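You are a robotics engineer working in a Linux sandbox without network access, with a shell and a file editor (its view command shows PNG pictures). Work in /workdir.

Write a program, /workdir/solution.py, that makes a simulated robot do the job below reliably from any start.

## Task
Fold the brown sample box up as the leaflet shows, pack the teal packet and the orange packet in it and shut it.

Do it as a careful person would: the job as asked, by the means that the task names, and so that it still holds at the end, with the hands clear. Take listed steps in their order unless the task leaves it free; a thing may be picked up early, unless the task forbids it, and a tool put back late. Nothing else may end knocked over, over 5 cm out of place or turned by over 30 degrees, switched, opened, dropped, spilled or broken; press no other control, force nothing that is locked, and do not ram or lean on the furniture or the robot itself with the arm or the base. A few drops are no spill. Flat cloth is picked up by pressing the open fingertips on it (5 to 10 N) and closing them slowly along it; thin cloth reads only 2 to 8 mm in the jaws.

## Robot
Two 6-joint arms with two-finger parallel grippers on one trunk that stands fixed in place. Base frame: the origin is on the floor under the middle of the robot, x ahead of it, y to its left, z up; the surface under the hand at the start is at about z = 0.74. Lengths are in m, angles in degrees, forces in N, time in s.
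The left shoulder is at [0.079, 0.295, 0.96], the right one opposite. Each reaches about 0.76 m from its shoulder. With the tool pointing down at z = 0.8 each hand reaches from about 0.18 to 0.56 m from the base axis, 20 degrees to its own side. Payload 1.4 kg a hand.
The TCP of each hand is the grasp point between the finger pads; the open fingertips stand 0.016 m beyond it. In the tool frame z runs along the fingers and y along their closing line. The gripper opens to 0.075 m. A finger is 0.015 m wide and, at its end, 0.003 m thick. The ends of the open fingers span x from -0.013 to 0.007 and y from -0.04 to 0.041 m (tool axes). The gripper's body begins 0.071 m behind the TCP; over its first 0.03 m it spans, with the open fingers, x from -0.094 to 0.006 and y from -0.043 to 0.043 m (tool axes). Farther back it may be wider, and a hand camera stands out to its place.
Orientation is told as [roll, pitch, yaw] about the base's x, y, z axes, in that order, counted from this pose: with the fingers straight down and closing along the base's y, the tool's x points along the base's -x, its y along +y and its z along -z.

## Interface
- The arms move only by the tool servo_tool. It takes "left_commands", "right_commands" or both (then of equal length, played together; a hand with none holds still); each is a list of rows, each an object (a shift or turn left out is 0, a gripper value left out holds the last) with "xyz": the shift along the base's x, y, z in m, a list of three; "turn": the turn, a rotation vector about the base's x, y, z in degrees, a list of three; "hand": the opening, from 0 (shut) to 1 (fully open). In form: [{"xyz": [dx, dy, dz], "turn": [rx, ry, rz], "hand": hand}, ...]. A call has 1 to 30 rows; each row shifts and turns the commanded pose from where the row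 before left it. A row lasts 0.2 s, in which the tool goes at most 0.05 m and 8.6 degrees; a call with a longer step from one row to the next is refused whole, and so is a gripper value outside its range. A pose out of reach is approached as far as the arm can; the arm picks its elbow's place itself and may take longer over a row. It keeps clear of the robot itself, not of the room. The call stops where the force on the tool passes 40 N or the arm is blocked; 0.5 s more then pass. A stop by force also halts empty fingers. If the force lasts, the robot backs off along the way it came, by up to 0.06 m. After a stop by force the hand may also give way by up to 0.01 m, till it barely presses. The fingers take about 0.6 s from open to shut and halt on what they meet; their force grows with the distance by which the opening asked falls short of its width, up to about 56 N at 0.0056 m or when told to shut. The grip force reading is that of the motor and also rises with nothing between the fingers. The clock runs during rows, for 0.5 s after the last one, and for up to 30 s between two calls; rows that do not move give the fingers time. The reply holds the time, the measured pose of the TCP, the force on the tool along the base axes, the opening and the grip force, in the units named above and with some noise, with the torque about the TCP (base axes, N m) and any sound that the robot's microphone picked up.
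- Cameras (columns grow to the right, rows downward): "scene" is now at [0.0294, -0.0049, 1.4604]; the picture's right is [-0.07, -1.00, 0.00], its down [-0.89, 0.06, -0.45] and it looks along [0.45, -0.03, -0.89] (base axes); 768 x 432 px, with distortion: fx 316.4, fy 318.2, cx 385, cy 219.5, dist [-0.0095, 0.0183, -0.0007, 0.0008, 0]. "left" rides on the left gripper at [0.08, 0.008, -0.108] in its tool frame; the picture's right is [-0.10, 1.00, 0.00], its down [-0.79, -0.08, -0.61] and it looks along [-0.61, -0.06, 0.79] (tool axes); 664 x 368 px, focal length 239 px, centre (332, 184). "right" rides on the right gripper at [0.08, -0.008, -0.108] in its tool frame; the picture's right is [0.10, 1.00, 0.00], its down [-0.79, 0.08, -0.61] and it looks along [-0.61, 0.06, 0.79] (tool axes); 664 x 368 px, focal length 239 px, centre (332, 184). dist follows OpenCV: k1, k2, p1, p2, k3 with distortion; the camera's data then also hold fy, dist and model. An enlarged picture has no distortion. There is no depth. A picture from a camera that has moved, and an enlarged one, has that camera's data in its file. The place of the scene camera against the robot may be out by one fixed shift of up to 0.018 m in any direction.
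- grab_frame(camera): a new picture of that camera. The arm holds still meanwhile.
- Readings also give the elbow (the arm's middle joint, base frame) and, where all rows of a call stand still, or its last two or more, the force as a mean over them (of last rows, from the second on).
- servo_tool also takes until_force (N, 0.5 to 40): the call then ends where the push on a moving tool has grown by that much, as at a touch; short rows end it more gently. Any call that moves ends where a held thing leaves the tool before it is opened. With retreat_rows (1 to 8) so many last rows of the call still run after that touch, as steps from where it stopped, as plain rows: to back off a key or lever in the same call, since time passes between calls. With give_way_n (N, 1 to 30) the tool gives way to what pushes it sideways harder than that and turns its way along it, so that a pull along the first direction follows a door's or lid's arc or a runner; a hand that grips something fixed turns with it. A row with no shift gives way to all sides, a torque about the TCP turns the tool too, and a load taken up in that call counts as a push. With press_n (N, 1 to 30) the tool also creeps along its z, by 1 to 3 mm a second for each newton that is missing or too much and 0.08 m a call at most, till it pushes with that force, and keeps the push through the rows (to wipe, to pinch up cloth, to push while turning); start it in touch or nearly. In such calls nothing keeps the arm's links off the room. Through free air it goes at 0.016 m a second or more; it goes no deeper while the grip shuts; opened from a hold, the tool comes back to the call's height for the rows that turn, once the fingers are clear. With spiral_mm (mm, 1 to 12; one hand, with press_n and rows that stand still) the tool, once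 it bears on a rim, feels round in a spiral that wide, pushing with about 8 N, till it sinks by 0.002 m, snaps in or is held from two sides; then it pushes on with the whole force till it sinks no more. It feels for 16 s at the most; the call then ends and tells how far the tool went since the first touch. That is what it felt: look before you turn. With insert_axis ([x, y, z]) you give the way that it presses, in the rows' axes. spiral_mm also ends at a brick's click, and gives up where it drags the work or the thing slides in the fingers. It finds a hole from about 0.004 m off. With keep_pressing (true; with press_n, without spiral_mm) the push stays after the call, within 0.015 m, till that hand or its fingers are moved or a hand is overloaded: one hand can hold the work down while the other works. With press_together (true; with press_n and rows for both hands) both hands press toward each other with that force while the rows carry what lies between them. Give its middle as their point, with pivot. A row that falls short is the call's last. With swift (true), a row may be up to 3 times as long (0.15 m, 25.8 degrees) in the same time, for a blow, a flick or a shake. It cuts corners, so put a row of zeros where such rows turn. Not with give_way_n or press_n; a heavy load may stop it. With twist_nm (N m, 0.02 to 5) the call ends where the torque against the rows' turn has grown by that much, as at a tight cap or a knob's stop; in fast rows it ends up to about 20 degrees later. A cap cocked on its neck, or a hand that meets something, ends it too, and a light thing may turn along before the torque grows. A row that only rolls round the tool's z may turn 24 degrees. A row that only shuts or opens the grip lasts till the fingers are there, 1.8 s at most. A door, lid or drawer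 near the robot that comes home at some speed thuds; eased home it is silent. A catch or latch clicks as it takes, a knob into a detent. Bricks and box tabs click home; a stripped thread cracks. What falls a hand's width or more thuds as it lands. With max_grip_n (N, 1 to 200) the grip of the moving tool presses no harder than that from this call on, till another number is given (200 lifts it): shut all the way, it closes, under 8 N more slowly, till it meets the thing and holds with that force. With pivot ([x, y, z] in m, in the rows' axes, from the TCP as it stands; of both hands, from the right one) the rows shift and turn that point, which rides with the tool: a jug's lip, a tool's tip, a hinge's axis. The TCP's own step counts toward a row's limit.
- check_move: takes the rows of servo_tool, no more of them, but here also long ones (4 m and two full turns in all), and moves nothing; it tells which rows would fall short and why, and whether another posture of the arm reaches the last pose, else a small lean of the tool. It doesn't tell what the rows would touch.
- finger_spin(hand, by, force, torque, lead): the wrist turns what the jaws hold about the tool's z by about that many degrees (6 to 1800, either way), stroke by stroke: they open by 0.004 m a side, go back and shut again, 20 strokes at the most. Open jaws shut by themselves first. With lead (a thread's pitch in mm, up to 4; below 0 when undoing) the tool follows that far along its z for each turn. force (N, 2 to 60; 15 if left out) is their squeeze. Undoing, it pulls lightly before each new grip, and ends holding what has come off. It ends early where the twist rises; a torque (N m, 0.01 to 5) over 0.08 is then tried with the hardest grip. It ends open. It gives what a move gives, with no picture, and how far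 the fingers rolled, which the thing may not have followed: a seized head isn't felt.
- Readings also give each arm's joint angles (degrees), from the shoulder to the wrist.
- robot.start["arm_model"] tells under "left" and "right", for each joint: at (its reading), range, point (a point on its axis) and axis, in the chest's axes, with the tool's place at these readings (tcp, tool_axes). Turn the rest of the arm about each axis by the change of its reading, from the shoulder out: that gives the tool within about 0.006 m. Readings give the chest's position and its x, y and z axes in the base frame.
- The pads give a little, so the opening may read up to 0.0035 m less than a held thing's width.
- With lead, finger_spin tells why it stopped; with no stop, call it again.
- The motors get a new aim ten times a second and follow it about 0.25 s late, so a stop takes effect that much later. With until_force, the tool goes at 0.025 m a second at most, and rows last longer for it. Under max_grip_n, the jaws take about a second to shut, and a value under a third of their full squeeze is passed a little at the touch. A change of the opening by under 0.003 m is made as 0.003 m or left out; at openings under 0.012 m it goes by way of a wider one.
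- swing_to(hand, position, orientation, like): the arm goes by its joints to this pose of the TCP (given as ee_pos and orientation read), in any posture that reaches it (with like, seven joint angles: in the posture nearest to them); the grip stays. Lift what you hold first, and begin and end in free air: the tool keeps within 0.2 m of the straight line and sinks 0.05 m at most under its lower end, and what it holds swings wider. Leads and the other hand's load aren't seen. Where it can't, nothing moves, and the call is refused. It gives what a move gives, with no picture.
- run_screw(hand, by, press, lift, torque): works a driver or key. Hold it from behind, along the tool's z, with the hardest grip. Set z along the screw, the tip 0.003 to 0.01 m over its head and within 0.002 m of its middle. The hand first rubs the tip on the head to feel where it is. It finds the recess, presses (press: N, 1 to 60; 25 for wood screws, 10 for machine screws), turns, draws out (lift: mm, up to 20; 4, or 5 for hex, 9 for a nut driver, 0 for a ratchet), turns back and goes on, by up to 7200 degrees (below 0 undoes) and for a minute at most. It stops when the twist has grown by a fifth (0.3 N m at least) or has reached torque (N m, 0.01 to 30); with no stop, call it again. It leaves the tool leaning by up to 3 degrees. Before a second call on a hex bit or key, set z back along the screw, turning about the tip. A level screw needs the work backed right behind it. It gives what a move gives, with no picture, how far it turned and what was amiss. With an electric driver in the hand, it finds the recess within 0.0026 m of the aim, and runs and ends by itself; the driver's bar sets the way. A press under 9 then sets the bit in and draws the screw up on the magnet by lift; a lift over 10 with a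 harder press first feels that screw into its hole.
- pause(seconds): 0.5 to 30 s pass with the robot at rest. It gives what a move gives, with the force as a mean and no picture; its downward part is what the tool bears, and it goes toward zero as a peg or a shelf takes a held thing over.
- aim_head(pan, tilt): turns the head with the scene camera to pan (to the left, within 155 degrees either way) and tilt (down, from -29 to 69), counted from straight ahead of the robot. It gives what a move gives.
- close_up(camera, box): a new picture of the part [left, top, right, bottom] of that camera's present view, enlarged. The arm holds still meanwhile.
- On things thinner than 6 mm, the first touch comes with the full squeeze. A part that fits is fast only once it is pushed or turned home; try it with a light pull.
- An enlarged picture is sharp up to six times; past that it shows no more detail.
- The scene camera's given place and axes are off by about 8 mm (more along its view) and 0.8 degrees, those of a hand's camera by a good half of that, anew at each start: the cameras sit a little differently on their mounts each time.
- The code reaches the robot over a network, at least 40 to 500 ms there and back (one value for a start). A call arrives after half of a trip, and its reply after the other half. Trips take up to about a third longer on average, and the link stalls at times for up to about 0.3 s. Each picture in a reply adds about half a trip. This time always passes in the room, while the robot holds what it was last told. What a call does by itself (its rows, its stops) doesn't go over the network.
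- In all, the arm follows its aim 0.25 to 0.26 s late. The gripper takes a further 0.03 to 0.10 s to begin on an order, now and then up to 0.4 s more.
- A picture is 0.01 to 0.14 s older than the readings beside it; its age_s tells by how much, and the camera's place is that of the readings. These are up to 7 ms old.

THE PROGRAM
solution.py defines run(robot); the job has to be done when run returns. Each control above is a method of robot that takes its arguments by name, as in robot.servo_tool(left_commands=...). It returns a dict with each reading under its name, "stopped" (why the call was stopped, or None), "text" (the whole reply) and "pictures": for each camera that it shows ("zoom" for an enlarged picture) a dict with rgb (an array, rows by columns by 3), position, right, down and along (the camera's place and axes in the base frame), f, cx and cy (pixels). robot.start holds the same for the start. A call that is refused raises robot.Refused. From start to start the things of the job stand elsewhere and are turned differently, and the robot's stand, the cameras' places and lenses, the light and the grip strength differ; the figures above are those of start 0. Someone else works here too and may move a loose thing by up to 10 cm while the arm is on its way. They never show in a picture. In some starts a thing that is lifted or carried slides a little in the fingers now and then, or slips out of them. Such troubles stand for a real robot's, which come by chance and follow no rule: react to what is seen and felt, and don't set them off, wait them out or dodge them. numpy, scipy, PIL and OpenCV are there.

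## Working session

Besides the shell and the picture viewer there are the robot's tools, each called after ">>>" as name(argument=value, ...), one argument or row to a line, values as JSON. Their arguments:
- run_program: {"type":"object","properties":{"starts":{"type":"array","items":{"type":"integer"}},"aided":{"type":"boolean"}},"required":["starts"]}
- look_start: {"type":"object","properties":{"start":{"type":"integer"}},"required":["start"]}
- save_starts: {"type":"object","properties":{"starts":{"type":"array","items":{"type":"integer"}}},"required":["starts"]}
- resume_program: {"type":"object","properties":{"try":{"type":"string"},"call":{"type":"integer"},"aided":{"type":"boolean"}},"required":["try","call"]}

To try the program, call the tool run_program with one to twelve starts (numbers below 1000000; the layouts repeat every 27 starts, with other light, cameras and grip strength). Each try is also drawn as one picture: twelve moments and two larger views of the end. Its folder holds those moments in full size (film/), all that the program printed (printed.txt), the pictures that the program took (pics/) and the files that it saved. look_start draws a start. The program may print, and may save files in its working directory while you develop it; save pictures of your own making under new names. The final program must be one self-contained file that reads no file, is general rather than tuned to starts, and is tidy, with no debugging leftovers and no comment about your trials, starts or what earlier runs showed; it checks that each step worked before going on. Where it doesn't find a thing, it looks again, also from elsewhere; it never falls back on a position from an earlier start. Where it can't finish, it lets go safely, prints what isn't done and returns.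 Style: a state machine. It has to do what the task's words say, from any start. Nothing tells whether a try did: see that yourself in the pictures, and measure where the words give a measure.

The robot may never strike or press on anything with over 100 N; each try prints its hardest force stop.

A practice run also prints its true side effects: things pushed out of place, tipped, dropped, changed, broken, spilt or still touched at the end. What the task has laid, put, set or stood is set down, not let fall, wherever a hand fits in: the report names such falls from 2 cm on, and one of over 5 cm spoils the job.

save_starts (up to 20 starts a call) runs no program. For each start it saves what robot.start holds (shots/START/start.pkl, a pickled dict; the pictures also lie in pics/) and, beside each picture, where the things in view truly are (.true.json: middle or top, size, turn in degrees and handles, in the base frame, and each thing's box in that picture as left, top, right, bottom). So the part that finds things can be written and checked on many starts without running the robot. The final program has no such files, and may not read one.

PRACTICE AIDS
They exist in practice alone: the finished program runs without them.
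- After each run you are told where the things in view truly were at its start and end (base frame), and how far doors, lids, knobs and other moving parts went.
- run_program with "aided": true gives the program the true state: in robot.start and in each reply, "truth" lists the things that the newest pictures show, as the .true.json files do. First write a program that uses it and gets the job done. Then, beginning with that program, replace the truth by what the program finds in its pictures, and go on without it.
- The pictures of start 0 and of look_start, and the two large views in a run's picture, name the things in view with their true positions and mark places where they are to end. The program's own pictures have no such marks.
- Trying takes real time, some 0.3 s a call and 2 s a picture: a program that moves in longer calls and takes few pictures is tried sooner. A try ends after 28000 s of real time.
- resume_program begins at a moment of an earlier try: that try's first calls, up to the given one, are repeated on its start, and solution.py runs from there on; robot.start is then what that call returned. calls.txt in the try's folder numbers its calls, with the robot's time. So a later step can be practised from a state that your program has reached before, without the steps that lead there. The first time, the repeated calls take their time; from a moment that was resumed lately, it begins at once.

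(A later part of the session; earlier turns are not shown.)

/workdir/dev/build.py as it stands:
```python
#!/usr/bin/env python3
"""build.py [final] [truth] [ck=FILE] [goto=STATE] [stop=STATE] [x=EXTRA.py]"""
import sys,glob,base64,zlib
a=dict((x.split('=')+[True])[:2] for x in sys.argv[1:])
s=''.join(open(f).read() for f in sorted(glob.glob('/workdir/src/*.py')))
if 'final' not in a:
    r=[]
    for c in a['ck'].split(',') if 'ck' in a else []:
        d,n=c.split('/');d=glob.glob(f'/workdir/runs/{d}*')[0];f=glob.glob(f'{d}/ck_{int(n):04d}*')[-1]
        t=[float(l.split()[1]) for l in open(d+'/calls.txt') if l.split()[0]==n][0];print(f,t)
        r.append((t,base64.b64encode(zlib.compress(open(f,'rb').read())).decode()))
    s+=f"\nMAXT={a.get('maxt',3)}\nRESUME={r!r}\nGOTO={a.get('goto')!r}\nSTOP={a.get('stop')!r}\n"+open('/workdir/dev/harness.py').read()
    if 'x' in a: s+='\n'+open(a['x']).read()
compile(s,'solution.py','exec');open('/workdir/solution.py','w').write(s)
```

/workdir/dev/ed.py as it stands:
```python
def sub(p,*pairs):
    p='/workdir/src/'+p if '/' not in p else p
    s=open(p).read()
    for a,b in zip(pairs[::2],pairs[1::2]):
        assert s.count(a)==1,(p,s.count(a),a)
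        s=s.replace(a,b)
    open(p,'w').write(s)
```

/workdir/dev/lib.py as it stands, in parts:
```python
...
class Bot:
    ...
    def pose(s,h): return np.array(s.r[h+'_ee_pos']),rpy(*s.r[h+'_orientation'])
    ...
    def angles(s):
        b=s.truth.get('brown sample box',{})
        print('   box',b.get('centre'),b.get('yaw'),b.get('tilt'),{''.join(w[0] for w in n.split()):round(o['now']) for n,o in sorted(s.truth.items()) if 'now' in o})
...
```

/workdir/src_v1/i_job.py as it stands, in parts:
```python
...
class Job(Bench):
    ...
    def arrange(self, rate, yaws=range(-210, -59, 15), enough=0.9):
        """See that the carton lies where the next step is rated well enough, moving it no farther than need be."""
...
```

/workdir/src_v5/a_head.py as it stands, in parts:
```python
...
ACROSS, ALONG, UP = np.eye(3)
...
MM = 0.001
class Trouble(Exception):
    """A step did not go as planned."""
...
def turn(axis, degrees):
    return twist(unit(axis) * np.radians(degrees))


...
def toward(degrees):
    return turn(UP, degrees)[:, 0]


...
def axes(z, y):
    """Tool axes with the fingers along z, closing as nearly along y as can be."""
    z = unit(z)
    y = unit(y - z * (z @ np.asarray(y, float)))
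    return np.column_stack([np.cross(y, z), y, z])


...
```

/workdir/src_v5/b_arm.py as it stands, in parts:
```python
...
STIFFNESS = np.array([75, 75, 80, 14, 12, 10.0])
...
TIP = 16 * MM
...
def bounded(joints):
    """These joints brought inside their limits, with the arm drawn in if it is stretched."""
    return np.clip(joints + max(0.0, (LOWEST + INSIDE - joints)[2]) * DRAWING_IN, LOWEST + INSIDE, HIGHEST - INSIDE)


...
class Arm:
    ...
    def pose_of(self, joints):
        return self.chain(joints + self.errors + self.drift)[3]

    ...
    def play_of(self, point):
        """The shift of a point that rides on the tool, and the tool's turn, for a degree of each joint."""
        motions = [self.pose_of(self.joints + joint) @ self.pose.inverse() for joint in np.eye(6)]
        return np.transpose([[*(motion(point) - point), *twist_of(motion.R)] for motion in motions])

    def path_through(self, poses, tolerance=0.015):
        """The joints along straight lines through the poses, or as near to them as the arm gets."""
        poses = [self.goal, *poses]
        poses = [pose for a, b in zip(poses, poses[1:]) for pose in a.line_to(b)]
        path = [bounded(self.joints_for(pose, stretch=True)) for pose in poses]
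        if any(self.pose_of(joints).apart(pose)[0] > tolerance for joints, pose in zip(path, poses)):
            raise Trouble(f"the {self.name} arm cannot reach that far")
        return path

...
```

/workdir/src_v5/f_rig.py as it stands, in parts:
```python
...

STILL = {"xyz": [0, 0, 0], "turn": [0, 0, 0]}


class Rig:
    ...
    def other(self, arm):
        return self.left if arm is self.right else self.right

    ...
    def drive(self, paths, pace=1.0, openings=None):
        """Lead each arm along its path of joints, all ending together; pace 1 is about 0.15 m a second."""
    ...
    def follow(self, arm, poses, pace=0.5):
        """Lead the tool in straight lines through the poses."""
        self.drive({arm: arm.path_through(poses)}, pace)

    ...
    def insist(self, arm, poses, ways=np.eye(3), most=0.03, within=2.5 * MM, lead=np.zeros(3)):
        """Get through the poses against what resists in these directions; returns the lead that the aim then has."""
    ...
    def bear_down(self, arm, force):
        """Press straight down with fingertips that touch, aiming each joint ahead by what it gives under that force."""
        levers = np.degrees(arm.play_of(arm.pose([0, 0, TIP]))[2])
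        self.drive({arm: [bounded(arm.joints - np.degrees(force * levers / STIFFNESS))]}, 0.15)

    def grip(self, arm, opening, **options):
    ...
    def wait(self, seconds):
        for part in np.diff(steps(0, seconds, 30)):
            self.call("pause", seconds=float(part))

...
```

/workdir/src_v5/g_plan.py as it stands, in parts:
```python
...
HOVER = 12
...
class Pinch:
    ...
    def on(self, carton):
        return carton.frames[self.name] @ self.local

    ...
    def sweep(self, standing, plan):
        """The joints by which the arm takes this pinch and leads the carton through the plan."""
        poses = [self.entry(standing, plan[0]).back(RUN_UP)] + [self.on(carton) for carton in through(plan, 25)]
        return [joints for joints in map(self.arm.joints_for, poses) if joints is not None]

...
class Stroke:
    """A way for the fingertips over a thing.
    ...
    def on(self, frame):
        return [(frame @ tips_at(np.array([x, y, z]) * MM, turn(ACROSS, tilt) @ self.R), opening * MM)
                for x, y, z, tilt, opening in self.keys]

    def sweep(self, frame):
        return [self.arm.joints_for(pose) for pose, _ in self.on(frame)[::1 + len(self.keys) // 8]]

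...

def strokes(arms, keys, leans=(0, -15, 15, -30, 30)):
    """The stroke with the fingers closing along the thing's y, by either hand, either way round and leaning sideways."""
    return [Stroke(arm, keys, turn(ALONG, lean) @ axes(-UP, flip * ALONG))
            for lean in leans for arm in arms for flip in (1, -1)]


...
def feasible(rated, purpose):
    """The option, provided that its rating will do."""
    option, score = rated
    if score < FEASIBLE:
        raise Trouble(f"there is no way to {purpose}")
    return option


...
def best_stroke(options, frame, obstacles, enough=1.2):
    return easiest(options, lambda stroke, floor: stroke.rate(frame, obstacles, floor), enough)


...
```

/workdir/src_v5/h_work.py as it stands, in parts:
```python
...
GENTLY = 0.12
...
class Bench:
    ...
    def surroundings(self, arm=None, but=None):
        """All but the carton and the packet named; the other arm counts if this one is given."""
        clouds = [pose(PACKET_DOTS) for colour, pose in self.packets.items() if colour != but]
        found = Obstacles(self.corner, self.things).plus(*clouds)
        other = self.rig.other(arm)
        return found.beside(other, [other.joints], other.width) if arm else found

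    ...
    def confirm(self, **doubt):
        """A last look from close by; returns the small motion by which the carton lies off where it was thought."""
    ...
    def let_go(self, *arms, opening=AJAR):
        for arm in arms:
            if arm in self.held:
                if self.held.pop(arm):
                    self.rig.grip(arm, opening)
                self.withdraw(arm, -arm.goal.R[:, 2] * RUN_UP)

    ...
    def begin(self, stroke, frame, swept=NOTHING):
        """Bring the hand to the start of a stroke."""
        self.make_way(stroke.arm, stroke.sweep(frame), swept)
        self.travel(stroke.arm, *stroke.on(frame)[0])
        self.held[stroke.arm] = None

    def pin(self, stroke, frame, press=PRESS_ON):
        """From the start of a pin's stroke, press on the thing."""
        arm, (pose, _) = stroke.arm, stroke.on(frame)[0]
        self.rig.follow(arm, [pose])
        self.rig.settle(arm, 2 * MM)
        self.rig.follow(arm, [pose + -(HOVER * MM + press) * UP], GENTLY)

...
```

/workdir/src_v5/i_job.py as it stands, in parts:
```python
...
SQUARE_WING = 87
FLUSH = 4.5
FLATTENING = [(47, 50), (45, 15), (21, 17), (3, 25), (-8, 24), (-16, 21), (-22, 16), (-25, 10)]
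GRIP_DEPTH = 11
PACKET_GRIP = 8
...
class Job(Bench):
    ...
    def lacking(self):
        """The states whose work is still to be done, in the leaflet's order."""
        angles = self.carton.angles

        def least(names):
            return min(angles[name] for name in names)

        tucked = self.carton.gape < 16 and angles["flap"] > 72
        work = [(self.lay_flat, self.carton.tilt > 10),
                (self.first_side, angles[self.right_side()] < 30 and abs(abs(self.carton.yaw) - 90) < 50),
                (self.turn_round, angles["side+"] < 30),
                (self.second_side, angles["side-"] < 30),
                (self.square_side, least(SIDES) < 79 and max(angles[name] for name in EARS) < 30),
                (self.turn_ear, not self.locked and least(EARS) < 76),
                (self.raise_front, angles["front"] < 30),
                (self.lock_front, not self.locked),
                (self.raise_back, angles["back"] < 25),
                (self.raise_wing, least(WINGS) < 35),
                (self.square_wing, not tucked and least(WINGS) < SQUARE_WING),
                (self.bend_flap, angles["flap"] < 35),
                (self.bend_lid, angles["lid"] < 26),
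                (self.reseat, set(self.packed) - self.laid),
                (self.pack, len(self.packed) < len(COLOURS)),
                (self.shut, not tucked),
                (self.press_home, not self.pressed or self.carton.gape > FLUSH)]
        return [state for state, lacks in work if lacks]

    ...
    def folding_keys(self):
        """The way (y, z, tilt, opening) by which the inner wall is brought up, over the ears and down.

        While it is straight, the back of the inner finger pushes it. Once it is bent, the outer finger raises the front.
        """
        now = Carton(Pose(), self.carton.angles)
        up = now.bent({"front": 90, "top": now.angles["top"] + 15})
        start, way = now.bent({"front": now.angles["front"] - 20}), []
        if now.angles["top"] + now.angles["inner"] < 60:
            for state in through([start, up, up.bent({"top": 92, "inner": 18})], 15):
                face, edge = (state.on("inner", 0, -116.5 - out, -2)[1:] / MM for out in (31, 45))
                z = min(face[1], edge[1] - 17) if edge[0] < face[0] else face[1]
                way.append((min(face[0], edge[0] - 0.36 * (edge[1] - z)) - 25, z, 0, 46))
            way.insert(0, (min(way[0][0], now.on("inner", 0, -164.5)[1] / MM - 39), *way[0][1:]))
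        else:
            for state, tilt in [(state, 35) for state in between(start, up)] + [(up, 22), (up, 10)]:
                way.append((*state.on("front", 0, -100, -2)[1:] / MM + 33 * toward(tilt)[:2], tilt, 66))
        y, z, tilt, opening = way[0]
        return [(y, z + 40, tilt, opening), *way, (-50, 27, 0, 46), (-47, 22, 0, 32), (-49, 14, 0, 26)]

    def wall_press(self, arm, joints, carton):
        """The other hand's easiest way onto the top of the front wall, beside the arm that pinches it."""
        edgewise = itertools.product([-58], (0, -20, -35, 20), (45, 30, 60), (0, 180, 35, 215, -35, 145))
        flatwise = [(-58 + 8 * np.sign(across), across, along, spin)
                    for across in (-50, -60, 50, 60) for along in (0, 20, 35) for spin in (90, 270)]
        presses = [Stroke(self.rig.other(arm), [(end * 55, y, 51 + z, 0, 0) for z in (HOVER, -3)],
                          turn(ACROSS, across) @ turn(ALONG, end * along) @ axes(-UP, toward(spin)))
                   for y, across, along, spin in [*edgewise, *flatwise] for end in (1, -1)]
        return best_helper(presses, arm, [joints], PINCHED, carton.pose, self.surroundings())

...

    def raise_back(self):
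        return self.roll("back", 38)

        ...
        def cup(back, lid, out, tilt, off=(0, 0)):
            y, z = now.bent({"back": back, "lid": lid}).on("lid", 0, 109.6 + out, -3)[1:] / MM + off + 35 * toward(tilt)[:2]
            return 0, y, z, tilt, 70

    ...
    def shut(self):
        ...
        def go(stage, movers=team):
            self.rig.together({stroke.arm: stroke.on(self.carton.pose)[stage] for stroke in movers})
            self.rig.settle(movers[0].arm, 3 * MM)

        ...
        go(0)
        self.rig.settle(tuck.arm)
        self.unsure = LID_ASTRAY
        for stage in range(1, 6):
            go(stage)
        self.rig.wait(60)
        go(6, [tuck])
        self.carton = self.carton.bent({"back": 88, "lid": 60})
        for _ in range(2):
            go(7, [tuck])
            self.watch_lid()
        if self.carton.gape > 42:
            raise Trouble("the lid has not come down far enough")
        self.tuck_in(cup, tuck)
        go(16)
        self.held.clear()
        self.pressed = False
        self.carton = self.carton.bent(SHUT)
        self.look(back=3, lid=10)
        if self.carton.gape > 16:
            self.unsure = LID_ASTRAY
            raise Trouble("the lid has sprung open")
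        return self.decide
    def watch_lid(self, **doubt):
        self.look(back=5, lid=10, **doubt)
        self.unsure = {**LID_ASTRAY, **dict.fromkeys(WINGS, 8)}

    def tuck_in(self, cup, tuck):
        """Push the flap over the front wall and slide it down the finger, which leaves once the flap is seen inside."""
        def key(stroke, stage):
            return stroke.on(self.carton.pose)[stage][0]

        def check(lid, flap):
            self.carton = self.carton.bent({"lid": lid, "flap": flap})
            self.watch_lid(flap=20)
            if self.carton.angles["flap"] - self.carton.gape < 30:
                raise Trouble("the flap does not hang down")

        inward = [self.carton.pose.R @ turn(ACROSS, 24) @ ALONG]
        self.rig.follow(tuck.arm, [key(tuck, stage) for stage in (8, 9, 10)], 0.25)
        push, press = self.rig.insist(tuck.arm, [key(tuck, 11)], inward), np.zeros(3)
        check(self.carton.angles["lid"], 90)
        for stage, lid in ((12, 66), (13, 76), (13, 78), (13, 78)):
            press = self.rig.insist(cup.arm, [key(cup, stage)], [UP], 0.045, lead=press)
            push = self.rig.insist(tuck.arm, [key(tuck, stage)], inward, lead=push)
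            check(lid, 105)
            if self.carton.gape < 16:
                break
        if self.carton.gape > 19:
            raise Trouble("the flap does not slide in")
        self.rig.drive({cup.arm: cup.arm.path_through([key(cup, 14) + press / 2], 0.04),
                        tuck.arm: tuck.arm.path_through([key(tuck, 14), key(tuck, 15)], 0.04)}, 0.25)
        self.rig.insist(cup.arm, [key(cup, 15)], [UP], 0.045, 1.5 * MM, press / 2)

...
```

```bash
cd /workdir && cat dev/ed.py && cat > /tmp/e1.py <<'EOF'
import sys; sys.path.insert(0,'/workdir/dev')
from ed import sub
sub('b_arm.py','''    def path_through(self, poses, tolerance=0.015):''','''    def yielding(self, joints):
        """The degrees that each joint gives, and the way that the fingertips give, under a newton from below."""
        heights = np.array([self.pose_of(q)([0, 0, TIP])[2] for q in joints + np.eye(7, 6, -1)])
        levers = np.degrees(heights[1:] - heights[0])
        return np.degrees(levers / STIFFNESS), levers @ (levers / STIFFNESS)

    def path_through(self, poses, tolerance=0.015):''')
sub('f_rig.py','''        levers = np.degrees(arm.play_of(arm.pose([0, 0, TIP]))[2])
        self.drive({arm: [bounded(arm.joints - np.degrees(force * levers / STIFFNESS))]}, 0.15)
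''','''        turns, give = arm.yielding(arm.joints)
        self.drive({arm: [bounded(arm.joints - min(force, GREATEST_LEAD / give) * turns)]}, 0.15)
''','''STILL = {"xyz": [0, 0, 0], "turn": [0, 0, 0]}
''','''STILL = {"xyz": [0, 0, 0], "turn": [0, 0, 0]}
GREATEST_LEAD = 0.11
''')
sub('g_plan.py','''def strokes(arms, keys,''','''class Press(Stroke):
    """A stroke that ends in a hard push straight down, for which the arm has to be stiff."""

    def rate(self, frame, obstacles, floor=0.0):
        score = super().rate(frame, obstacles, floor)
        if score > floor:
            score = min(score, (9 - self.arm.yielding(self.sweep(frame)[-1])[1] / MM) / 4)
        return score


def strokes(arms, keys,''')
sub('i_job.py','''        return [(y, z + 40, tilt, opening), *way,''','''        return [(*[y, z] + 40 * toward(90 + tilt)[:2], tilt, opening), *way,''',
'''(0, -20, -35, 20), (45, 30, 60)''','''(0, -20, -35), (45, 30, 60)''',
'''        presses = [Stroke(self.rig.other(arm), [(end * 55, y, 51 + z, 0, 0) for z in (HOVER, -3)],
                          turn(''','''        presses = [Press(self.rig.other(arm), [(end * 55, y, 51 + z, 0, 0) for z in (HOVER, -3)],
                         turn(''',
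'''                (self.lock_front, not self.locked),
''','''                (self.press_front, not self.locked and angles["front"] > 75),
                (self.lock_front, not self.locked),
''',
'''    def raise_back(self):''','''    def press_front(self):
        """Press on the inner crease of a front wall that stands by itself, with its tabs in the mouths of their slots."""
        y = (-56, -54, -58)[self.tries["press_front"] % 3 - 1]
        presses = [Press(arm, [(0, y, 51 + z, 0, 0) for z in (HOVER, -3)],
                         turn(ACROSS, -8) @ turn(ALONG, along) @ axes(-UP, flip * ACROSS))
                   for along in (0, 15, -15, 30, -30) for arm in self.rig.arms for flip in (1, -1)]
        self.arrange(lambda carton: best_stroke(presses, carton.pose, self.surroundings())[1])
        press = feasible(best_stroke(presses, self.carton.pose, self.surroundings()), "press on the front wall")
        self.begin(press, self.carton.pose)
        self.confirm()
        self.unsure = {"front": 30, "inner": 30}
        self.pin(press, self.carton.pose)
        for force in (12, 18, 24, 30):
            if not self.locked:
                self.rig.bear_down(press.arm, force)
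                self.rig.wait(2)
        self.rig.bear_down(press.arm, 0)
        if not self.locked and self.tries["press_front"] % 3 == 0:
            self.let_go(press.arm)
            return self.lock_front
        if not self.locked:
            raise Trouble("the tabs did not click home")
        self.let_go(press.arm)
        self.look()
        return self.decide

    def raise_back(self):''',
'''        for _ in range(2):
            go(7, [tuck])
            self.watch_lid()
        if self.carton.gape > 42:
            raise Trouble("the lid has not come down far enough")
        self.tuck_in(cup, tuck)
''','''        press = np.zeros(3)
        for look in range(6):
            go(7, [tuck])
            self.watch_lid()
            if self.carton.gape > TUCKING_GAPE + 3:
                press = press - min(self.carton.gape - TUCKING_GAPE, 8) * MM * UP
                self.rig.follow(cup.arm, [cup.on(self.carton.pose)[7][0] + press], GENTLY)
            elif look:
                break
        if self.carton.gape > TUCKING_GAPE + 9:
            raise Trouble("the lid has not come down far enough")
        self.tuck_in(cup, tuck, press)
''',
'''    def tuck_in(self, cup, tuck):''','''    def tuck_in(self, cup, tuck, press):''',
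'''        push, press = self.rig.insist(tuck.arm, [key(tuck, 11)], inward), np.zeros(3)
        check(self.carton.angles["lid"], 90)
''','''        push = self.rig.insist(tuck.arm, [key(tuck, 11)], inward)
        check(self.carton.angles["lid"], 90)
''',
'''            if self.carton.angles["flap"] - self.carton.gape < 30:
                raise Trouble("the flap does not hang down")
''','''            if self.carton.gape > TUCKING_GAPE + 10:
                raise Trouble("the flap has caught on the finger")
            if self.carton.angles["flap"] - self.carton.gape < 30:
                raise Trouble("the flap does not hang down")
''',
'''FLUSH = 4.5
''','''FLUSH = 4.5
TUCKING_GAPE = 25
''')
EOF
python3 /tmp/e1.py && python3 dev/build.py final && ls runs/089_start51/ck_* runs/089_start46/ck_* | xargs -n1 basename | tr '\n' ' '; grep -n -E "TROUBLE|===" runs/089_start51/log.txt | cut -c1-170 | sed -n 8,40p; grep -n -E "TROUBLE|===" runs/089_start46/log.txt | cut -c1-170 | sed -n 8,30p
```

```text
def sub(p,*pairs):
    p='/workdir/src/'+p if '/' not in p else p
    s=open(p).read()
    for a,b in zip(pairs[::2],pairs[1::2]):
        assert s.count(a)==1,(p,s.count(a),a)
        s=s.replace(a,b)
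    open(p,'w').write(s)
ck_0006_calibrate.pkl ck_0050_first_side.pkl ck_0061_first_side.pkl ck_0073_first_side.pkl ck_0096_second_side.pkl ck_0136_square_side.pkl ck_0160_square_side.pkl ck_0209_turn_ear.pkl ck_0234_turn_ear.pkl ck_0273_turn_ear.pkl ck_0295_turn_ear.pkl ck_0334_raise_front.pkl ck_0373_lock_front.pkl ck_0475_recover.pkl ck_0490_lock_front.pkl ck_0562_raise_back.pkl ck_0602_raise_wing.pkl ck_0625_raise_wing.pkl ck_0669_square_wing.pkl ck_0744_recover.pkl ck_0758_lay_flat.pkl ck_0776_square_wing.pkl ck_0832_lay_flat.pkl ck_0848_bend_flap.pkl ck_0892_bend_lid.pkl ck_0918_pack.pkl ck_0962_pack.pkl ck_0965_draw_near.pkl ck_0972_pack.pkl ck_1042_shut.pkl ck_1119_recover.pkl ck_1129_shut.pkl ck_1190_recover.pkl ck_1200_shut.pkl ck_1257_recover.pkl ck_1267_shut.pkl ck_1348_press_home.pkl ck_1362_shut.pkl ck_1445_recover.pkl ck_1459_square_wing.pkl ck_1467_recover.pkl ck_0006_calibrate.pkl ck_0049_first_side.pkl ck_0059_first_side.pkl ck_0073_first_side.pkl ck_0083_first_side.pkl ck_0107_second_side.pkl ck_0147_square_side.pkl ck_0171_square_side.pkl ck_0216_turn_ear.pkl ck_0258_turn_ear.pkl ck_0280_turn_ear.pkl ck_0325_turn_ear.pkl ck_0349_raise_front.pkl ck_0390_lock_front.pkl ck_0484_recover.pkl ck_0498_lock_front.pkl ck_0569_recover.pkl ck_0584_lock_front.pkl ck_0661_recover.pkl ck_0675_lock_front.pkl ck_0728_recover.pkl ck_0742_lock_front.pkl ck_0790_recover.pkl ck_0804_raise_front.pkl ck_0845_lock_front.pkl ck_0901_recover.pkl ck_0915_lock_front.pkl ck_1014_recover.pkl 27:=== 171 t=348 real=471 square_side (389,-8) yaw -82.4 s+=85 s-=48
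36:=== 216 t=476 real=642 turn_ear (412,-8) yaw -91.3 s+=84 s-=84
45:=== 258 t=552 real=728 turn_ear (376,-4) yaw -92.9 s+=84 s-=84 be-=90
50:=== 280 t=614 real=799 turn_ear (369,-1) yaw -90.0 s+=85 be+=90 s-=84 be-=90
59:=== 325 t=703 real=893 turn_ear (413,0) yaw -60.2 s+=85 be+=90 s-=84 fe-=91 be-=90
64:=== 349 t=757 real=961 raise_front (414,-2) yaw -60.2 s+=85 fe+=93 be+=90 s-=84 fe-=90 be-=90
73:=== 390 t=842 real=1069 lock_front (419,33) yaw 179.1 s+=85 fe+=92 be+=90 s-=84 fe-=89 be-=90 f=48
120:TROUBLE [484] lock_front: a move was cut short (stopped in row 10 (right hand): the arm was blocked; the commanded pose is now the measured one) ['press_tabs', 'new',
124:=== 484 t=982 real=1299 recover (418,25) yaw 165.0 be+=90 be-=90
126:=== 498 t=1009 real=1330 lock_front (417,14) yaw 165.4 be+=90 be-=89
154:TROUBLE [569] lock_front: a move was cut short (stopped in row 17 (right hand): the arm was blocked; the commanded pose is now the measured one) ['press_tabs', 'new',
158:=== 569 t=1139 real=1522 recover (460,25) yaw 179.0 be+=90 be-=89
160:=== 584 t=1171 real=1564 lock_front (462,27) yaw 178.9 s+=85 fe+=88 be+=90 s-=84 fe-=88 be-=89 f=53 t=41 i=69
205:TROUBLE [661] lock_front: the inner wall did not fold down ['pinch_walls']
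209:=== 661 t=1292 real=1746 recover (465,22) yaw -152.7 tilt 2 be+=90 be-=89 b=2
211:=== 675 t=1322 real=1775 lock_front (466,21) yaw -152.6 s+=85 fe+=92 be+=90 s-=84 fe-=90 be-=89 f=47 t=33 i=70
236:TROUBLE [728] lock_front: a move was cut short (stopped in row 15 (right hand): the arm was blocked; the commanded pose is now the measured one) ['press_tabs', 'new',
240:=== 728 t=1410 real=1898 recover (468,17) yaw -152.7 be+=90 be-=89
242:=== 742 t=1440 real=1939 lock_front (469,18) yaw -153.3 s+=85 fe+=88 be+=90 s-=84 fe-=88 be-=89 f=52 t=41 i=70
267:TROUBLE [790] lock_front: the inner wall did not fold down ['pinch_walls']
271:=== 790 t=1541 real=2088 recover (487,5) yaw -136.1 s+=85 fe+=88 be+=90 s-=84 fe-=48 be-=89 f=2 t=61 i=36
273:=== 804 t=1571 real=2120 raise_front (504,-4) yaw -137.9 s+=85 fe+=88 be+=90 s-=77 fe-=71 be-=89 f=15 t=38 i=55
282:=== 845 t=1658 real=2224 lock_front (458,31) yaw 179.4 s+=85 fe+=89 be+=90 s-=79 fe-=87 be-=89 f=48 t=38 i=55
319:TROUBLE [901] lock_front: the inner wall did not fold down ['pinch_walls']
323:=== 901 t=1743 real=2333 recover (465,19) yaw 178.4 s+=85 fe+=90 be+=90 s-=78 fe-=90 be-=89 f=90 t=-5 i=15
325:=== 915 t=1773 real=2364 lock_front (465,-2) yaw 178.9 s+=85 fe+=90 be+=90 s-=78 fe-=76 be-=89 f=46 t=9 i=37
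374:TROUBLE [1014] lock_front: a move was cut short (stopped in row 10 (right hand): the arm was blocked; the commanded pose is now the measured one) ['press_tabs', 'new'
378:=== 1014 t=1932 real=2573 recover (458,-26) yaw 151.3 be+=90 be-=89
41:=== 209 t=482 real=668 turn_ear (375,-114) yaw -105.9 s+=85 s-=84
46:=== 234 t=548 real=745 turn_ear (373,-116) yaw -105.8 s+=85 be+=92 s-=84
55:=== 273 t=626 real=837 turn_ear (392,-108) yaw -131.3 s+=85 be+=92 s-=85 fe-=76
60:=== 295 t=683 real=906 turn_ear (392,-115) yaw -134.8 s+=86 fe+=88 be+=92 s-=83 fe-=75
69:=== 334 t=766 real=1000 raise_front (383,-107) yaw -165.6 s+=85 fe+=87 be+=92 s-=85 fe-=75 be-=95
78:=== 373 t=838 real=1084 lock_front (378,-145) yaw -165.5 s+=86 fe+=86 be+=92 s-=77 fe-=76 be-=94 f=49
135:TROUBLE [475] lock_front: the tabs did not click home ['press_tabs']
139:=== 475 t=1034 real=1408 recover (385,-150) yaw -135.7 be+=92 be-=94
141:=== 490 t=1069 real=1446 lock_front (385,-150) yaw -135.8 be+=92 be-=94
175:=== 562 t=1209 real=1641 raise_back (389,-160) yaw -135.5 be+=91 be-=94
184:=== 602 t=1291 real=1753 raise_wing (376,-64) yaw -148.9 b=37
188:=== 625 t=1331 real=1807 raise_wing (386,-65) yaw -150.7 b=36 w+=56
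196:=== 669 t=1411 real=1898 square_wing (378,-75) yaw -45.4 b=35 w+=56 w-=54
209:TROUBLE [744] square_wing: a move led out of reach ['new', 'insist', 'new', 'drive', 'play', 'after_shortfall']
213:=== 744 t=1583 real=2112 recover (389,-35) yaw -90.5 tilt 35 b=34 w+=103 w-=142
215:=== 758 t=1621 real=2175 lay_flat (372,-37) yaw -105.0 tilt 34 b=34 w+=103 w-=79
219:=== 776 t=1655 real=2212 square_wing (367,-32) yaw -104.6 b=35 w+=103 w-=79
230:=== 832 t=1754 real=2326 lay_flat (390,-27) yaw -90.5 tilt 35 b=34 w+=103 w-=104
234:=== 848 t=1782 real=2355 bend_flap (379,-23) yaw -89.9 b=35 w+=103 w-=104
242:=== 892 t=1858 real=2435 bend_lid (376,-32) yaw -45.5 b=35 fl=52 w+=103 w-=104
247:=== 918 t=1916 real=2500 pack (381,-34) yaw -45.4 b=37 l=36 fl=52 w+=99 w-=104
252:=== 962 t=2000 real=2577 pack (382,-35) yaw -45.0 b=37 l=36 fl=52 w+=99 w-=104
253:=== 965 t=2003 real=2579 draw_near (382,-35) yaw -45.0 b=37 l=36 fl=52 w+=99 w-=104
```

```bash
cd /workdir && cat > /tmp/e2.py <<'EOF'
import sys; sys.path.insert(0,'/workdir/dev')
from ed import sub
sub('i_job.py','''                (self.press_front, not self.locked and angles["front"] > 75),
''','''                (self.press_front, standing and self.tries["press_front"] < 2 * self.tries["lock_front"]),
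''','''        tucked = self.carton.gape < 16 and angles["flap"] > 72
''','''        standing = not self.locked and angles["front"] > 75
        tucked = self.carton.gape < 16 and angles["flap"] > 72
''','''        if not self.locked and self.tries["press_front"] % 3 == 0:
            self.let_go(press.arm)
            return self.lock_front
''','')
EOF
python3 /tmp/e2.py && python3 dev/build.py maxt=2 x=dev/x.py ck=089_start51/498,089_start46/490 goto=decide stop=raise_back
```

```text
/workdir/runs/089_start51/ck_0498_lock_front.pkl 1009.4
/workdir/runs/089_start46/ck_0490_lock_front.pkl 1070.3
```

>>> resume_program(
  try="089_start51",
  call=498,
  aided=true,
)

```text
start 51: the program ran to its end; ended at 1032 s after 15 calls; force stops 0; side effects: none; picture: runs/092_start51/film.png
truly, at the start (base frame, m): brown sample box middle [0.365, 0.042, 0.741], turned -79.0 degrees; teal packet middle [0.256, 0.217, 0.749], turned -74.0 degrees; brown sample box inside top [0.366, 0.042, 0.743], turned -79.0 degrees; orange packet middle [0.462, 0.268, 0.749], turned 176.0 degrees; brown sample box wall top middle [0.253, 0.021, 0.741], turned to -0.0 degrees (shut 90.0, open 0.0); brown sample box front wall middle [0.28, 0.026, 0.741], turned to -0.0 degrees (shut 90.0, open 0.0); brown sample box inner wall middle [0.227, 0.016, 0.741], turned to 0.0 degrees (shut 90.0, open 0.0); brown sample box right front ear middle [0.297, -0.068, 0.741], turned to -0.0 degrees (shut 90.0, open 0.0); spool of white cord middle [0.4, 0.36, 0.763], turned 180.0 degrees; brown sample box left front ear middle [0.261, 0.119, 0.741], turned to -0.0 degrees (shut 90.0, open 0.0); brown sample box right side middle [0.383, -0.052, 0.741], turned to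 -0.0 degrees (shut 90.0, open 0.0); brown sample box left side middle [0.347, 0.136, 0.741], turned to -0.0 degrees (shut 90.0, open 0.0); brown sample box back wall middle [0.449, 0.058, 0.741], turned to -0.0 degrees (shut 90.0, open 0.0); brown sample box left back ear middle [0.43, 0.152, 0.741], turned to 0.0 degrees (shut 90.0, open 0.0); brown sample box right back ear middle [0.466, -0.036, 0.741], turned to 0.0 degrees (shut 90.0, open 0.0); brown sample box left lid wing middle [0.515, 0.157, 0.741], turned to 0.0 degrees (shut 90.0, open 0.0)
truly, at the end (base frame, m): brown sample box middle [0.417, 0.014, 0.742], turned 165.0 degrees; teal packet middle [0.256, 0.217, 0.749], turned -74.0 degrees; brown sample box inside top [0.417, 0.013, 0.743], turned 165.0 degrees; orange packet middle [0.462, 0.268, 0.749], turned 176.0 degrees; brown sample box wall top middle [0.432, 0.071, 0.79], turned to 80.3 degrees (shut 90.0, open 0.0); brown sample box inner wall middle [0.431, 0.067, 0.767], turned to 98.7 degrees (shut 90.0, open 0.0); brown sample box front wall middle [0.433, 0.074, 0.766], turned to 89.5 degrees (shut 90.0, open 0.0); brown sample box right front ear middle [0.391, 0.082, 0.766], turned to 89.6 degrees (shut 90.0, open 0.0); brown sample box right side middle [0.348, 0.033, 0.766], turned to 88.8 degrees (shut 90.0, open 0.0); brown sample box left side middle [0.487, -0.004, 0.766], turned to 88.8 degrees (shut 90.0, open 0.0); brown sample box right back ear middle [0.359, -0.031, 0.766], turned to 89.9 degrees (shut 90.0, open 0.0); brown sample box left back ear middle [0.446, -0.054, 0.766], turned to 89.4 degrees (shut 90.0, open 0.0); brown sample box back wall middle [0.396, -0.069, 0.742], turned to 0.0 degrees (shut 90.0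, open 0.0); brown sample box lid middle [0.375, -0.146, 0.741], turned to -0.0 degrees (shut 90.0, open 0.0); brown sample box right lid wing middle [0.293, -0.128, 0.742], turned to 1.2 degrees (shut 90.0, open 0.0); brown sample box left lid wing middle [0.456, -0.17, 0.742], turned to 0.1 degrees (shut 90.0, open 0.0)
truly, parts that move: brown sample box wall top turns from 90 (shut) to 0 (open) degrees: -0 at the start, -0 to 80.3 on the way, 80.3 at the end; brown sample box front wall turns from 90 (shut) to 0 (open) degrees: -0 at the start, -0 to 91.7 on the way, 89.5 at the end; brown sample box inner wall turns from 90 (shut) to 0 (open) degrees: 0 at the start, 0 to 114.4 on the way, 98.7 at the end; brown sample box right front ear turns from 90 (shut) to 0 (open) degrees: -0 at the start, -11.3 to 155.5 on the way, 89.6 at the end; brown sample box left front ear turns from 90 (shut) to 0 (open) degrees: -0 at the start, -9 to 151.2 on the way, 89.6 at the end; brown sample box right side turns from 90 (shut) to 0 (open) degrees: -0 at the start, -0 to 141.8 on the way, 88.8 at the end; brown sample box left side turns from 90 (shut) to 0 (open) degrees: -0 at the start, -0 to 140.7 on the way, 88.8 at the end; brown sample box back wall turns from 90 (shut) to 0 (open) degrees: -0 at the start, -1 to 4.5 on the way, 0 at the end
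TRUE [89.5, 80.3, 98.7, 0.0, -0.0, 0.4] [[206.0, -148.0, 8.0], [18.0, -246.0, 8.0]]
END 513 real=1091 press_front | ('(421,24) yaw 166.3 be+=90 be-=90', 'gape', np.float64(180.0))
```

>>> resume_program(
  try="089_start46",
  call=490,
  aided=true,
)

```text
start 46: the program ran to its end; ended at 1103 s after 18 calls; force stops 0; side effects: none; picture: runs/093_start46/film.png
truly, at the start (base frame, m): brown sample box middle [0.267, -0.008, 0.741], turned -96.0 degrees; teal packet middle [0.292, 0.201, 0.749], turned 68.0 degrees; brown sample box inside top [0.268, -0.008, 0.743], turned -96.0 degrees; orange packet middle [0.509, 0.177, 0.749], turned 118.0 degrees; spool of white cord middle [0.4, 0.26, 0.763], turned 180.0 degrees; brown sample box right side middle [0.257, -0.103, 0.741], turned to -0.0 degrees (shut 90.0, open 0.0); brown sample box front wall middle [0.181, 0.001, 0.741], turned to -0.0 degrees (shut 90.0, open 0.0); brown sample box back wall middle [0.352, -0.017, 0.741], turned to -0.0 degrees (shut 90.0, open 0.0); brown sample box right back ear middle [0.342, -0.112, 0.741], turned to 0.0 degrees (shut 90.0, open 0.0); brown sample box right front ear middle [0.17, -0.094, 0.741], turned to -0.0 degrees (shut 90.0, open 0.0); brown sample box left side middle [0.276, 0.087, 0.741], turned to -0.0 degrees (shut 90.0, open 0.0); brown sample box left back ear middle [0.361, 0.078, 0.741], turned to 0.0 degrees (shut 90.0, open 0.0); brown sample box left front ear middle [0.189, 0.096, 0.741], turned to -0.0 degrees (shut 90.0, open 0.0); brown sample box lid middle [0.432, -0.025, 0.741], turned to -0.0 degrees (shut 90.0, open 0.0); brown sample box right lid wing middle [0.426, -0.109, 0.741], turned to 0.0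 degrees (shut 90.0, open 0.0); brown sample box left lid wing middle [0.443, 0.059, 0.741], turned to 0.0 degrees (shut 90.0, open 0.0)
truly, at the end (base frame, m): brown sample box middle [0.385, -0.15, 0.742], turned -136.0 degrees; teal packet middle [0.292, 0.201, 0.749], turned 68.0 degrees; brown sample box inside top [0.386, -0.151, 0.743], turned -136.0 degrees; orange packet middle [0.509, 0.177, 0.749], turned 118.0 degrees; brown sample box wall top middle [0.344, -0.108, 0.79], turned to 80.6 degrees (shut 90.0, open 0.0); brown sample box inner wall middle [0.346, -0.111, 0.767], turned to 98.4 degrees (shut 90.0, open 0.0); brown sample box front wall middle [0.341, -0.106, 0.766], turned to 89.5 degrees (shut 90.0, open 0.0); brown sample box left front ear middle [0.374, -0.078, 0.766], turned to 89.6 degrees (shut 90.0, open 0.0); brown sample box right side middle [0.334, -0.2, 0.766], turned to 91.2 degrees (shut 90.0, open 0.0); brown sample box left side middle [0.436, -0.1, 0.766], turned to 88.7 degrees (shut 90.0, open 0.0); brown sample box right back ear middle [0.393, -0.222, 0.765], turned to 91.5 degrees (shut 90.0, open 0.0); brown sample box back wall middle [0.444, -0.211, 0.741], turned to -0.0 degrees (shut 90.0, open 0.0); brown sample box lid middle [0.501, -0.269, 0.742], turned to 0.0 degrees (shut 90.0, open 0.0); brown sample box right lid wing middle [0.442, -0.33, 0.742], turned to 1.2 degrees (shut 90.0, open 0.0); blue shorts middle [0.444, 0.531, 0.773], its own corners (two of the hem, then the upper outer ends) [[0.398, 0.541, 0.741], [0.407, 0.412, 0.741], [0.512, 0.412, 0.746], [0.537, 0.561, 0.742]], the middle of its top edge [0.464, 0.455, 0.741], 18% lying open; brown sample box lid flap middle [0.554, -0.323, 0.742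], turned to 0.4 degrees (shut 90.0, open 0.0)
truly, parts that move: brown sample box right side turns from 90 (shut) to 0 (open) degrees: -0 at the start, -0 to 142.3 on the way, 91.2 at the end; brown sample box front wall turns from 90 (shut) to 0 (open) degrees: -0 at the start, -0 to 92.8 on the way, 89.5 at the end; brown sample box back wall turns from 90 (shut) to 0 (open) degrees: -0 at the start, -1.3 to 5.1 on the way, -0 at the end; brown sample box right back ear turns from 90 (shut) to 0 (open) degrees: 0 at the start, -12.6 to 153.9 on the way, 91.5 at the end; brown sample box right front ear turns from 90 (shut) to 0 (open) degrees: -0 at the start, -12.4 to 146.3 on the way, 89.6 at the end; brown sample box left side turns from 90 (shut) to 0 (open) degrees: -0 at the start, -0 to 141.6 on the way, 88.7 at the end; brown sample box left back ear turns from 90 (shut) to 0 (open) degrees: 0 at the start, -11 to 157.9 on the way, 94.5 at the end; brown sample box left front ear turns from 90 (shut) to 0 (open) degrees: -0 at the start, -10.7 to 127.1 on the way, 89.6 at the end
TRUE [89.5, 80.6, 98.4, -0.0, 0.0, 0.4] [[-173.0, -314.0, 8.0], [-310.0, -144.0, 8.0]]
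END 508 real=1140 press_front | ('(391,-143) yaw -135.1 be+=90 be-=90', 'gape', np.float64(180.0))
```

```bash
cd /workdir; cut -c1-170 runs/092*/log.txt | head -20; cut -c1-170 runs/093*/log.txt | head -20; python3 dev/build.py maxt=6 x=dev/x.py
```

```text
=== 498 t=1009 real=1067 press_front (417,14) yaw 165.4 be+=90 be-=89
 [503] look m=0.50/361 moved 1,0 err 3.8 10.1 1.0 t=82/71 i=98/108 l[,0,,3,-1] r[1,3,0]
   !! 507 servo_tool ['heard: click, click']
 [507] bear 12 [-4.8, 2.7, 14.2] [  1. -55.  47.] (417,14) yaw 165.4 be+=90 be-=89
 [508] held 2 (417,14) yaw 165.4 be+=90 be-=89
 [509] bear 0 [5.2, -3.2, 0.7] [ -1. -54.  50.] (417,14) yaw 165.4 be+=90 be-=89
 [513] look m=0.52/373 moved 0,0 err 4.0 10.1 0.9 l[,0,,0,-1]
=== 513 t=1031 real=1091 raise_back (417,14) yaw 165.4 be+=90 be-=89
TRUE [89.5, 80.3, 98.7, 0.0, -0.0, 0.4] [[206.0, -148.0, 8.0], [18.0, -246.0, 8.0]]
END 513 real=1091 press_front | ('(421,24) yaw 166.3 be+=90 be-=90', 'gape', np.float64(180.0))
=== 490 t=1070 real=1113 press_front (385,-150) yaw -135.8 be+=92 be-=94
 [496] look m=0.62/198 moved 0,0 err 6.0 6.7 0.8 be-=90/94 t=82/78 r[0,1,0]
   !! 503 servo_tool ['heard: click, click']
 [504] bear 0 [2.7, 1.5, -2.6] [  6. -57.  49.] (385,-150) yaw -135.8 be+=92 be-=94
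 [508] look m=0.62/226 moved 0,0 err 6.1 6.8 0.7 be-=90/94 r[-1,,2,,0]
=== 508 t=1102 real=1140 raise_back (385,-150) yaw -135.8 be+=92 be-=94
TRUE [89.5, 80.6, 98.4, -0.0, 0.0, 0.4] [[-173.0, -314.0, 8.0], [-310.0, -144.0, 8.0]]
END 508 real=1140 press_front | ('(391,-143) yaw -135.1 be+=90 be-=90', 'gape', np.float64(180.0))
```

>>> run_program(
  starts=[59,60,61,63,64,65,67,73,74,76,77,80],
  aided=true,
)

```text
start 59: the program ran to its end; ended at 1999 s after 986 calls; force stops 0; side effects: none; picture: runs/094_start59/film.png
truly, at the start (base frame, m): brown sample box middle [0.483, -0.129, 0.741], turned -102.0 degrees; teal packet middle [0.351, 0.112, 0.749], turned 103.0 degrees; brown sample box inside top [0.484, -0.13, 0.743], turned -102.0 degrees; orange packet middle [0.535, 0.099, 0.749], turned 63.0 degrees; brown sample box inner wall middle [0.346, -0.099, 0.741], turned to 0.0 degrees (shut 90.0, open 0.0); brown sample box wall top middle [0.372, -0.105, 0.741], turned to -0.0 degrees (shut 90.0, open 0.0); brown sample box right front ear middle [0.377, -0.204, 0.741], turned to -0.0 degrees (shut 90.0, open 0.0); brown sample box front wall middle [0.399, -0.111, 0.741], turned to -0.0 degrees (shut 90.0, open 0.0); spool of white cord middle [0.5, 0.21, 0.763], turned 180.0 degrees; brown sample box left front ear middle [0.418, -0.017, 0.741], turned to -0.0 degrees (shut 90.0, open 0.0); brown sample box right side middle [0.462, -0.223, 0.741], turned to -0.0 degrees (shut 90.0, open 0.0); brown sample box left side middle [0.503, -0.036, 0.741], turned to -0.0 degrees (shut 90.0, open 0.0); brown sample box right back ear middle [0.546, -0.241, 0.741], turned to 0.0 degrees (shut 90.0, open 0.0); brown sample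 box back wall middle [0.567, -0.148, 0.741], turned to -0.0 degrees (shut 90.0, open 0.0); brown sample box left back ear middle [0.586, -0.054, 0.741], turned to 0.0 degrees (shut 90.0, open 0.0); brown sample box right lid wing middle [0.63, -0.248, 0.741], turned to 0.0 degrees (shut 90.0, open 0.0)
truly, at the end (base frame, m): brown sample box middle [0.408, -0.091, 0.741], turned -146.0 degrees; brown sample box inside top [0.409, -0.093, 0.743], turned -146.0 degrees; blue shorts middle [0.544, 0.48, 0.773], its own corners (two of the hem, then the upper outer ends) [[0.498, 0.491, 0.741], [0.507, 0.362, 0.741], [0.612, 0.362, 0.746], [0.637, 0.511, 0.742]], the middle of its top edge [0.564, 0.405, 0.741], 18% lying open; brown sample box right back ear middle [0.405, -0.165, 0.765], turned to 89.5 degrees (shut 90.0, open 0.0); spool of white cord middle [0.5, 0.21, 0.763], turned 180.0 degrees; brown sample box right side middle [0.35, -0.132, 0.766], turned to 90.6 degrees (shut 90.0, open 0.0); brown sample box right lid wing middle [0.359, -0.131, 0.77], turned to 102.2 degrees (shut 90.0, open 0.0)
truly, parts that move: brown sample box inner wall turns from 90 (shut) to 0 (open) degrees: 0 at the start, 0 to 108.7 on the way, 90.8 at the end; brown sample box wall top turns from 90 (shut) to 0 (open) degrees: -0 at the start, -0 to 98.2 on the way, 88.4 at the end; brown sample box right front ear turns from 90 (shut) to 0 (open) degrees: -0 at the start, -13 to 150.9 on the way, 90 at the end; brown sample box front wall turns from 90 (shut) to 0 (open) degrees: -0 at the start, -0 to 91.4 on the way, 89.4 at the end; brown sample box left front ear turns from 90 (shut) to 0 (open) degrees: -0 at the start, -14.7 to 156.4 on the way, 89.6 at the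 end; brown sample box right side turns from 90 (shut) to 0 (open) degrees: -0 at the start, -0 to 142.6 on the way, 90.6 at the end; brown sample box left side turns from 90 (shut) to 0 (open) degrees: -0 at the start, -0 to 143.5 on the way, 90.3 at the end; brown sample box right back ear turns from 90 (shut) to 0 (open) degrees: 0 at the start, -13.3 to 150.4 on the way, 89.5 at the end
TROUBLE [890] shut: the lid has sprung open []
TRUE [89.4, 88.4, 90.8, 87.6, 95.1, 84.6] [[41.0, 15.0, 11.0], [-18.0, 11.0, 11.0]]
END 986 real=2813 survey calibrate first_sidex3 second_side square_sidex2 turn_earx4 raise_front lock_front raise_back raise_wingx2 square_wing lay_flat bend_flap bend_lid packx2 shut recover shut press_home finish | ('(414,-82) yaw -144.5 b=90 l=91 fl=90 w+=104 w-=103', 'gape', np.float64(-1.2))

start 60: the program ran to its end; ended at 1630 s after 893 calls; force stops 0; side effects: none; picture: runs/094_start60/film.png
truly, at the start (base frame, m): brown sample box middle [0.412, -0.032, 0.741], turned -70.0 degrees; teal packet middle [0.331, 0.267, 0.749], turned -104.0 degrees; brown sample box inside top [0.414, -0.031, 0.743], turned -70.0 degrees; orange packet middle [0.591, 0.179, 0.749], turned -112.0 degrees; brown sample box wall top middle [0.305, -0.07, 0.741], turned to -0.0 degrees (shut 90.0, open 0.0); brown sample box front wall middle [0.331, -0.061, 0.741], turned to -0.0 degrees (shut 90.0, open 0.0); brown sample box inner wall middle [0.28, -0.079, 0.741], turned to -0.0 degrees (shut 90.0, open 0.0); brown sample box right front ear middle [0.362, -0.151, 0.741], turned to -0.0 degrees (shut 90.0, open 0.0); brown sample box left front ear middle [0.298, 0.029, 0.741], turned to -0.0 degrees (shut 90.0, open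 0.0); brown sample box right side middle [0.444, -0.122, 0.741], turned to -0.0 degrees (shut 90.0, open 0.0); brown sample box left side middle [0.38, 0.058, 0.741], turned to -0.0 degrees (shut 90.0, open 0.0); brown sample box left back ear middle [0.46, 0.087, 0.741], turned to 0.0 degrees (shut 90.0, open 0.0); spool of white cord middle [0.5, 0.31, 0.763], turned -180.0 degrees; brown sample box back wall middle [0.493, -0.003, 0.741], turned to -0.0 degrees (shut 90.0, open 0.0); brown sample box right back ear middle [0.524, -0.093, 0.741], turned to 0.0 degrees (shut 90.0, open 0.0); brown sample box left lid wing middle [0.543, 0.105, 0.741], turned to 0.0 degrees (shut 90.0, open 0.0)
truly, at the end (base frame, m): brown sample box middle [0.417, -0.016, 0.741], turned -145.0 degrees; blue shorts middle [0.544, 0.581, 0.773], its own corners (two of the hem, then the upper outer ends) [[0.498, 0.591, 0.741], [0.507, 0.462, 0.741], [0.611, 0.463, 0.746], [0.637, 0.611, 0.742]], the middle of its top edge [0.564, 0.505, 0.741], 18% lying open; spool of white cord middle [0.5, 0.31, 0.763], turned -180.0 degrees
truly, parts that move: brown sample box wall top turns from 90 (shut) to 0 (open) degrees: -0 at the start, -0 to 97.5 on the way, 80 at the end; brown sample box front wall turns from 90 (shut) to 0 (open) degrees: -0 at the start, -0.2 to 91.6 on the way, 89.5 at the end; brown sample box inner wall turns from 90 (shut) to 0 (open) degrees: -0 at the start, -0 to 107.3 on the way, 99.1 at the end; brown sample box right front ear turns from 90 (shut) to 0 (open) degrees: -0 at the start, -14.5 to 150.2 on the way, 89.6 at the end; brown sample box left front ear turns from 90 (shut) to 0 (open) degrees: -0 at the start, -11.6 to 147.6 on the way,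 89.6 at the end; brown sample box right side turns from 90 (shut) to 0 (open) degrees: -0 at the start, -0 to 143.4 on the way, 90.1 at the end; brown sample box left side turns from 90 (shut) to 0 (open) degrees: -0 at the start, -0 to 142 on the way, 89.7 at the end; brown sample box left back ear turns from 90 (shut) to 0 (open) degrees: 0 at the start, -11.8 to 148.9 on the way, 89.4 at the end
TRUE [89.5, 80.0, 99.1, 87.5, 93.3, 86.3] [[41.0, -6.0, 11.0], [-18.0, -4.0, 11.0]]
END 893 real=2279 survey calibrate first_sidex2 second_side square_sidex2 turn_earx4 raise_front lock_front raise_back raise_wingx2 square_wing lay_flat bend_flap bend_lid packx2 shut press_home finish | ('(433,-21) yaw -146.1 b=91 l=88 fl=90 w+=105 w-=106', 'gape', np.float64(1.4))

start 61: the program ran to its end; ended at 1958 s after 1008 calls; force stops 0; side effects: none; picture: runs/094_start61/film.png
truly, at the start (base frame, m): brown sample box middle [0.444, -0.117, 0.741], turned -79.0 degrees; teal packet middle [0.347, 0.073, 0.749], turned -172.0 degrees; brown sample box inside top [0.446, -0.117, 0.743], turned -79.0 degrees; orange packet middle [0.627, 0.088, 0.749], turned -152.0 degrees; brown sample box left front ear middle [0.34, -0.041, 0.741], turned to -0.0 degrees (shut 90.0, open 0.0); spool of white cord middle [0.5, 0.21, 0.763], turned 180.0 degrees; brown sample box left side middle [0.426, -0.024, 0.741], turned to -0.0 degrees (shut 90.0, open 0.0); brown sample box left back ear middle [0.509, -0.007, 0.741], turned to 0.0 degrees (shut 90.0, open 0.0); brown sample box right front ear middle [0.378, -0.228, 0.741], turned to -0.0 degrees (shut 90.0, open 0.0); brown sample box front wall middle [0.36, -0.134, 0.741], turned to -0.0 degrees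 (shut 90.0, open 0.0); brown sample box wall top middle [0.334, -0.14, 0.741], turned to -0.0 degrees (shut 90.0, open 0.0); brown sample box inner wall middle [0.307, -0.145, 0.741], turned to 0.0 degrees (shut 90.0, open 0.0); brown sample box left lid wing middle [0.594, -0.001, 0.741], turned to 0.0 degrees (shut 90.0, open 0.0); brown sample box right side middle [0.463, -0.211, 0.741], turned to -0.0 degrees (shut 90.0, open 0.0); brown sample box back wall middle [0.529, -0.101, 0.741], turned to -0.0 degrees (shut 90.0, open 0.0)
truly, at the end (base frame, m): brown sample box middle [0.373, -0.088, 0.741], turned -165.0 degrees; blue shorts middle [0.544, 0.48, 0.773], its own corners (two of the hem, then the upper outer ends) [[0.498, 0.491, 0.741], [0.507, 0.362, 0.741], [0.612, 0.362, 0.746], [0.637, 0.511, 0.742]], the middle of its top edge [0.564, 0.405, 0.741], 18% lying open; brown sample box right back ear middle [0.345, -0.156, 0.766], turned to 89.4 degrees (shut 90.0, open 0.0); brown sample box back wall middle [0.389, -0.149, 0.766], turned to 87.4 degrees (shut 90.0, open 0.0); brown sample box right lid wing middle [0.312, -0.109, 0.772], turned to 98.8 degrees (shut 90.0, open 0.0); spool of white cord middle [0.5, 0.21, 0.763], turned 180.0 degrees; brown sample box right side middle [0.303, -0.107, 0.766], turned to 89.1 degrees (shut 90.0, open 0.0)
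truly, parts that move: brown sample box left front ear turns from 90 (shut) to 0 (open) degrees: -0 at the start, -14.8 to 155.9 on the way, 89.6 at the end; brown sample box left side turns from 90 (shut) to 0 (open) degrees: -0 at the start, -0 to 143.5 on the way, 89.1 at the end; brown sample box left back ear turns from 90 (shut) to 0 (open) degrees: 0 at the start, -15.3 to 158 on the way, 89.6 at the end; brown sample box right front ear turns from 90 (shut) to 0 (open) degrees: -0 at the start, -12.1 to 151 on the way, 89.6 at the end; brown sample box front wall turns from 90 (shut) to 0 (open) degrees: -0 at the start, -0 to 90.9 on the way, 89.4 at the end; brown sample box wall top turns from 90 (shut) to 0 (open) degrees: -0 at the start, -0.1 to 97.9 on the way, 82.2 at the end; brown sample box inner wall turns from 90 (shut) to 0 (open) degrees: 0 at the start, 0 to 107.9 on the way, 96.9 at the end; brown sample box left lid wing turns from 90 (shut) to 0 (open) degrees: 0 at the start, 0 to 172 on the way, 102.9 at the end
TRUE [89.4, 82.2, 96.9, 87.4, 92.2, 87.4] [[34.0, -7.0, 11.0], [-25.0, -5.0, 11.0]]
END 1008 real=2678 survey calibrate first_sidex2 second_side square_sidex2 turn_earx4 raise_front lock_front raise_back raise_wingx2 square_wing lay_flat square_wing lay_flat bend_flap bend_lid packx2 draw_near pack draw_near pack shut press_home finish | ('(382,-97) yaw -165.7 b=91 l=88 fl=90 w+=104 w-=104', 'gape', np.float64(1.2))

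start 63: the program ran to its end; ended at 1901 s after 1029 calls; force stops 0; side effects: none; picture: runs/094_start63/film.png
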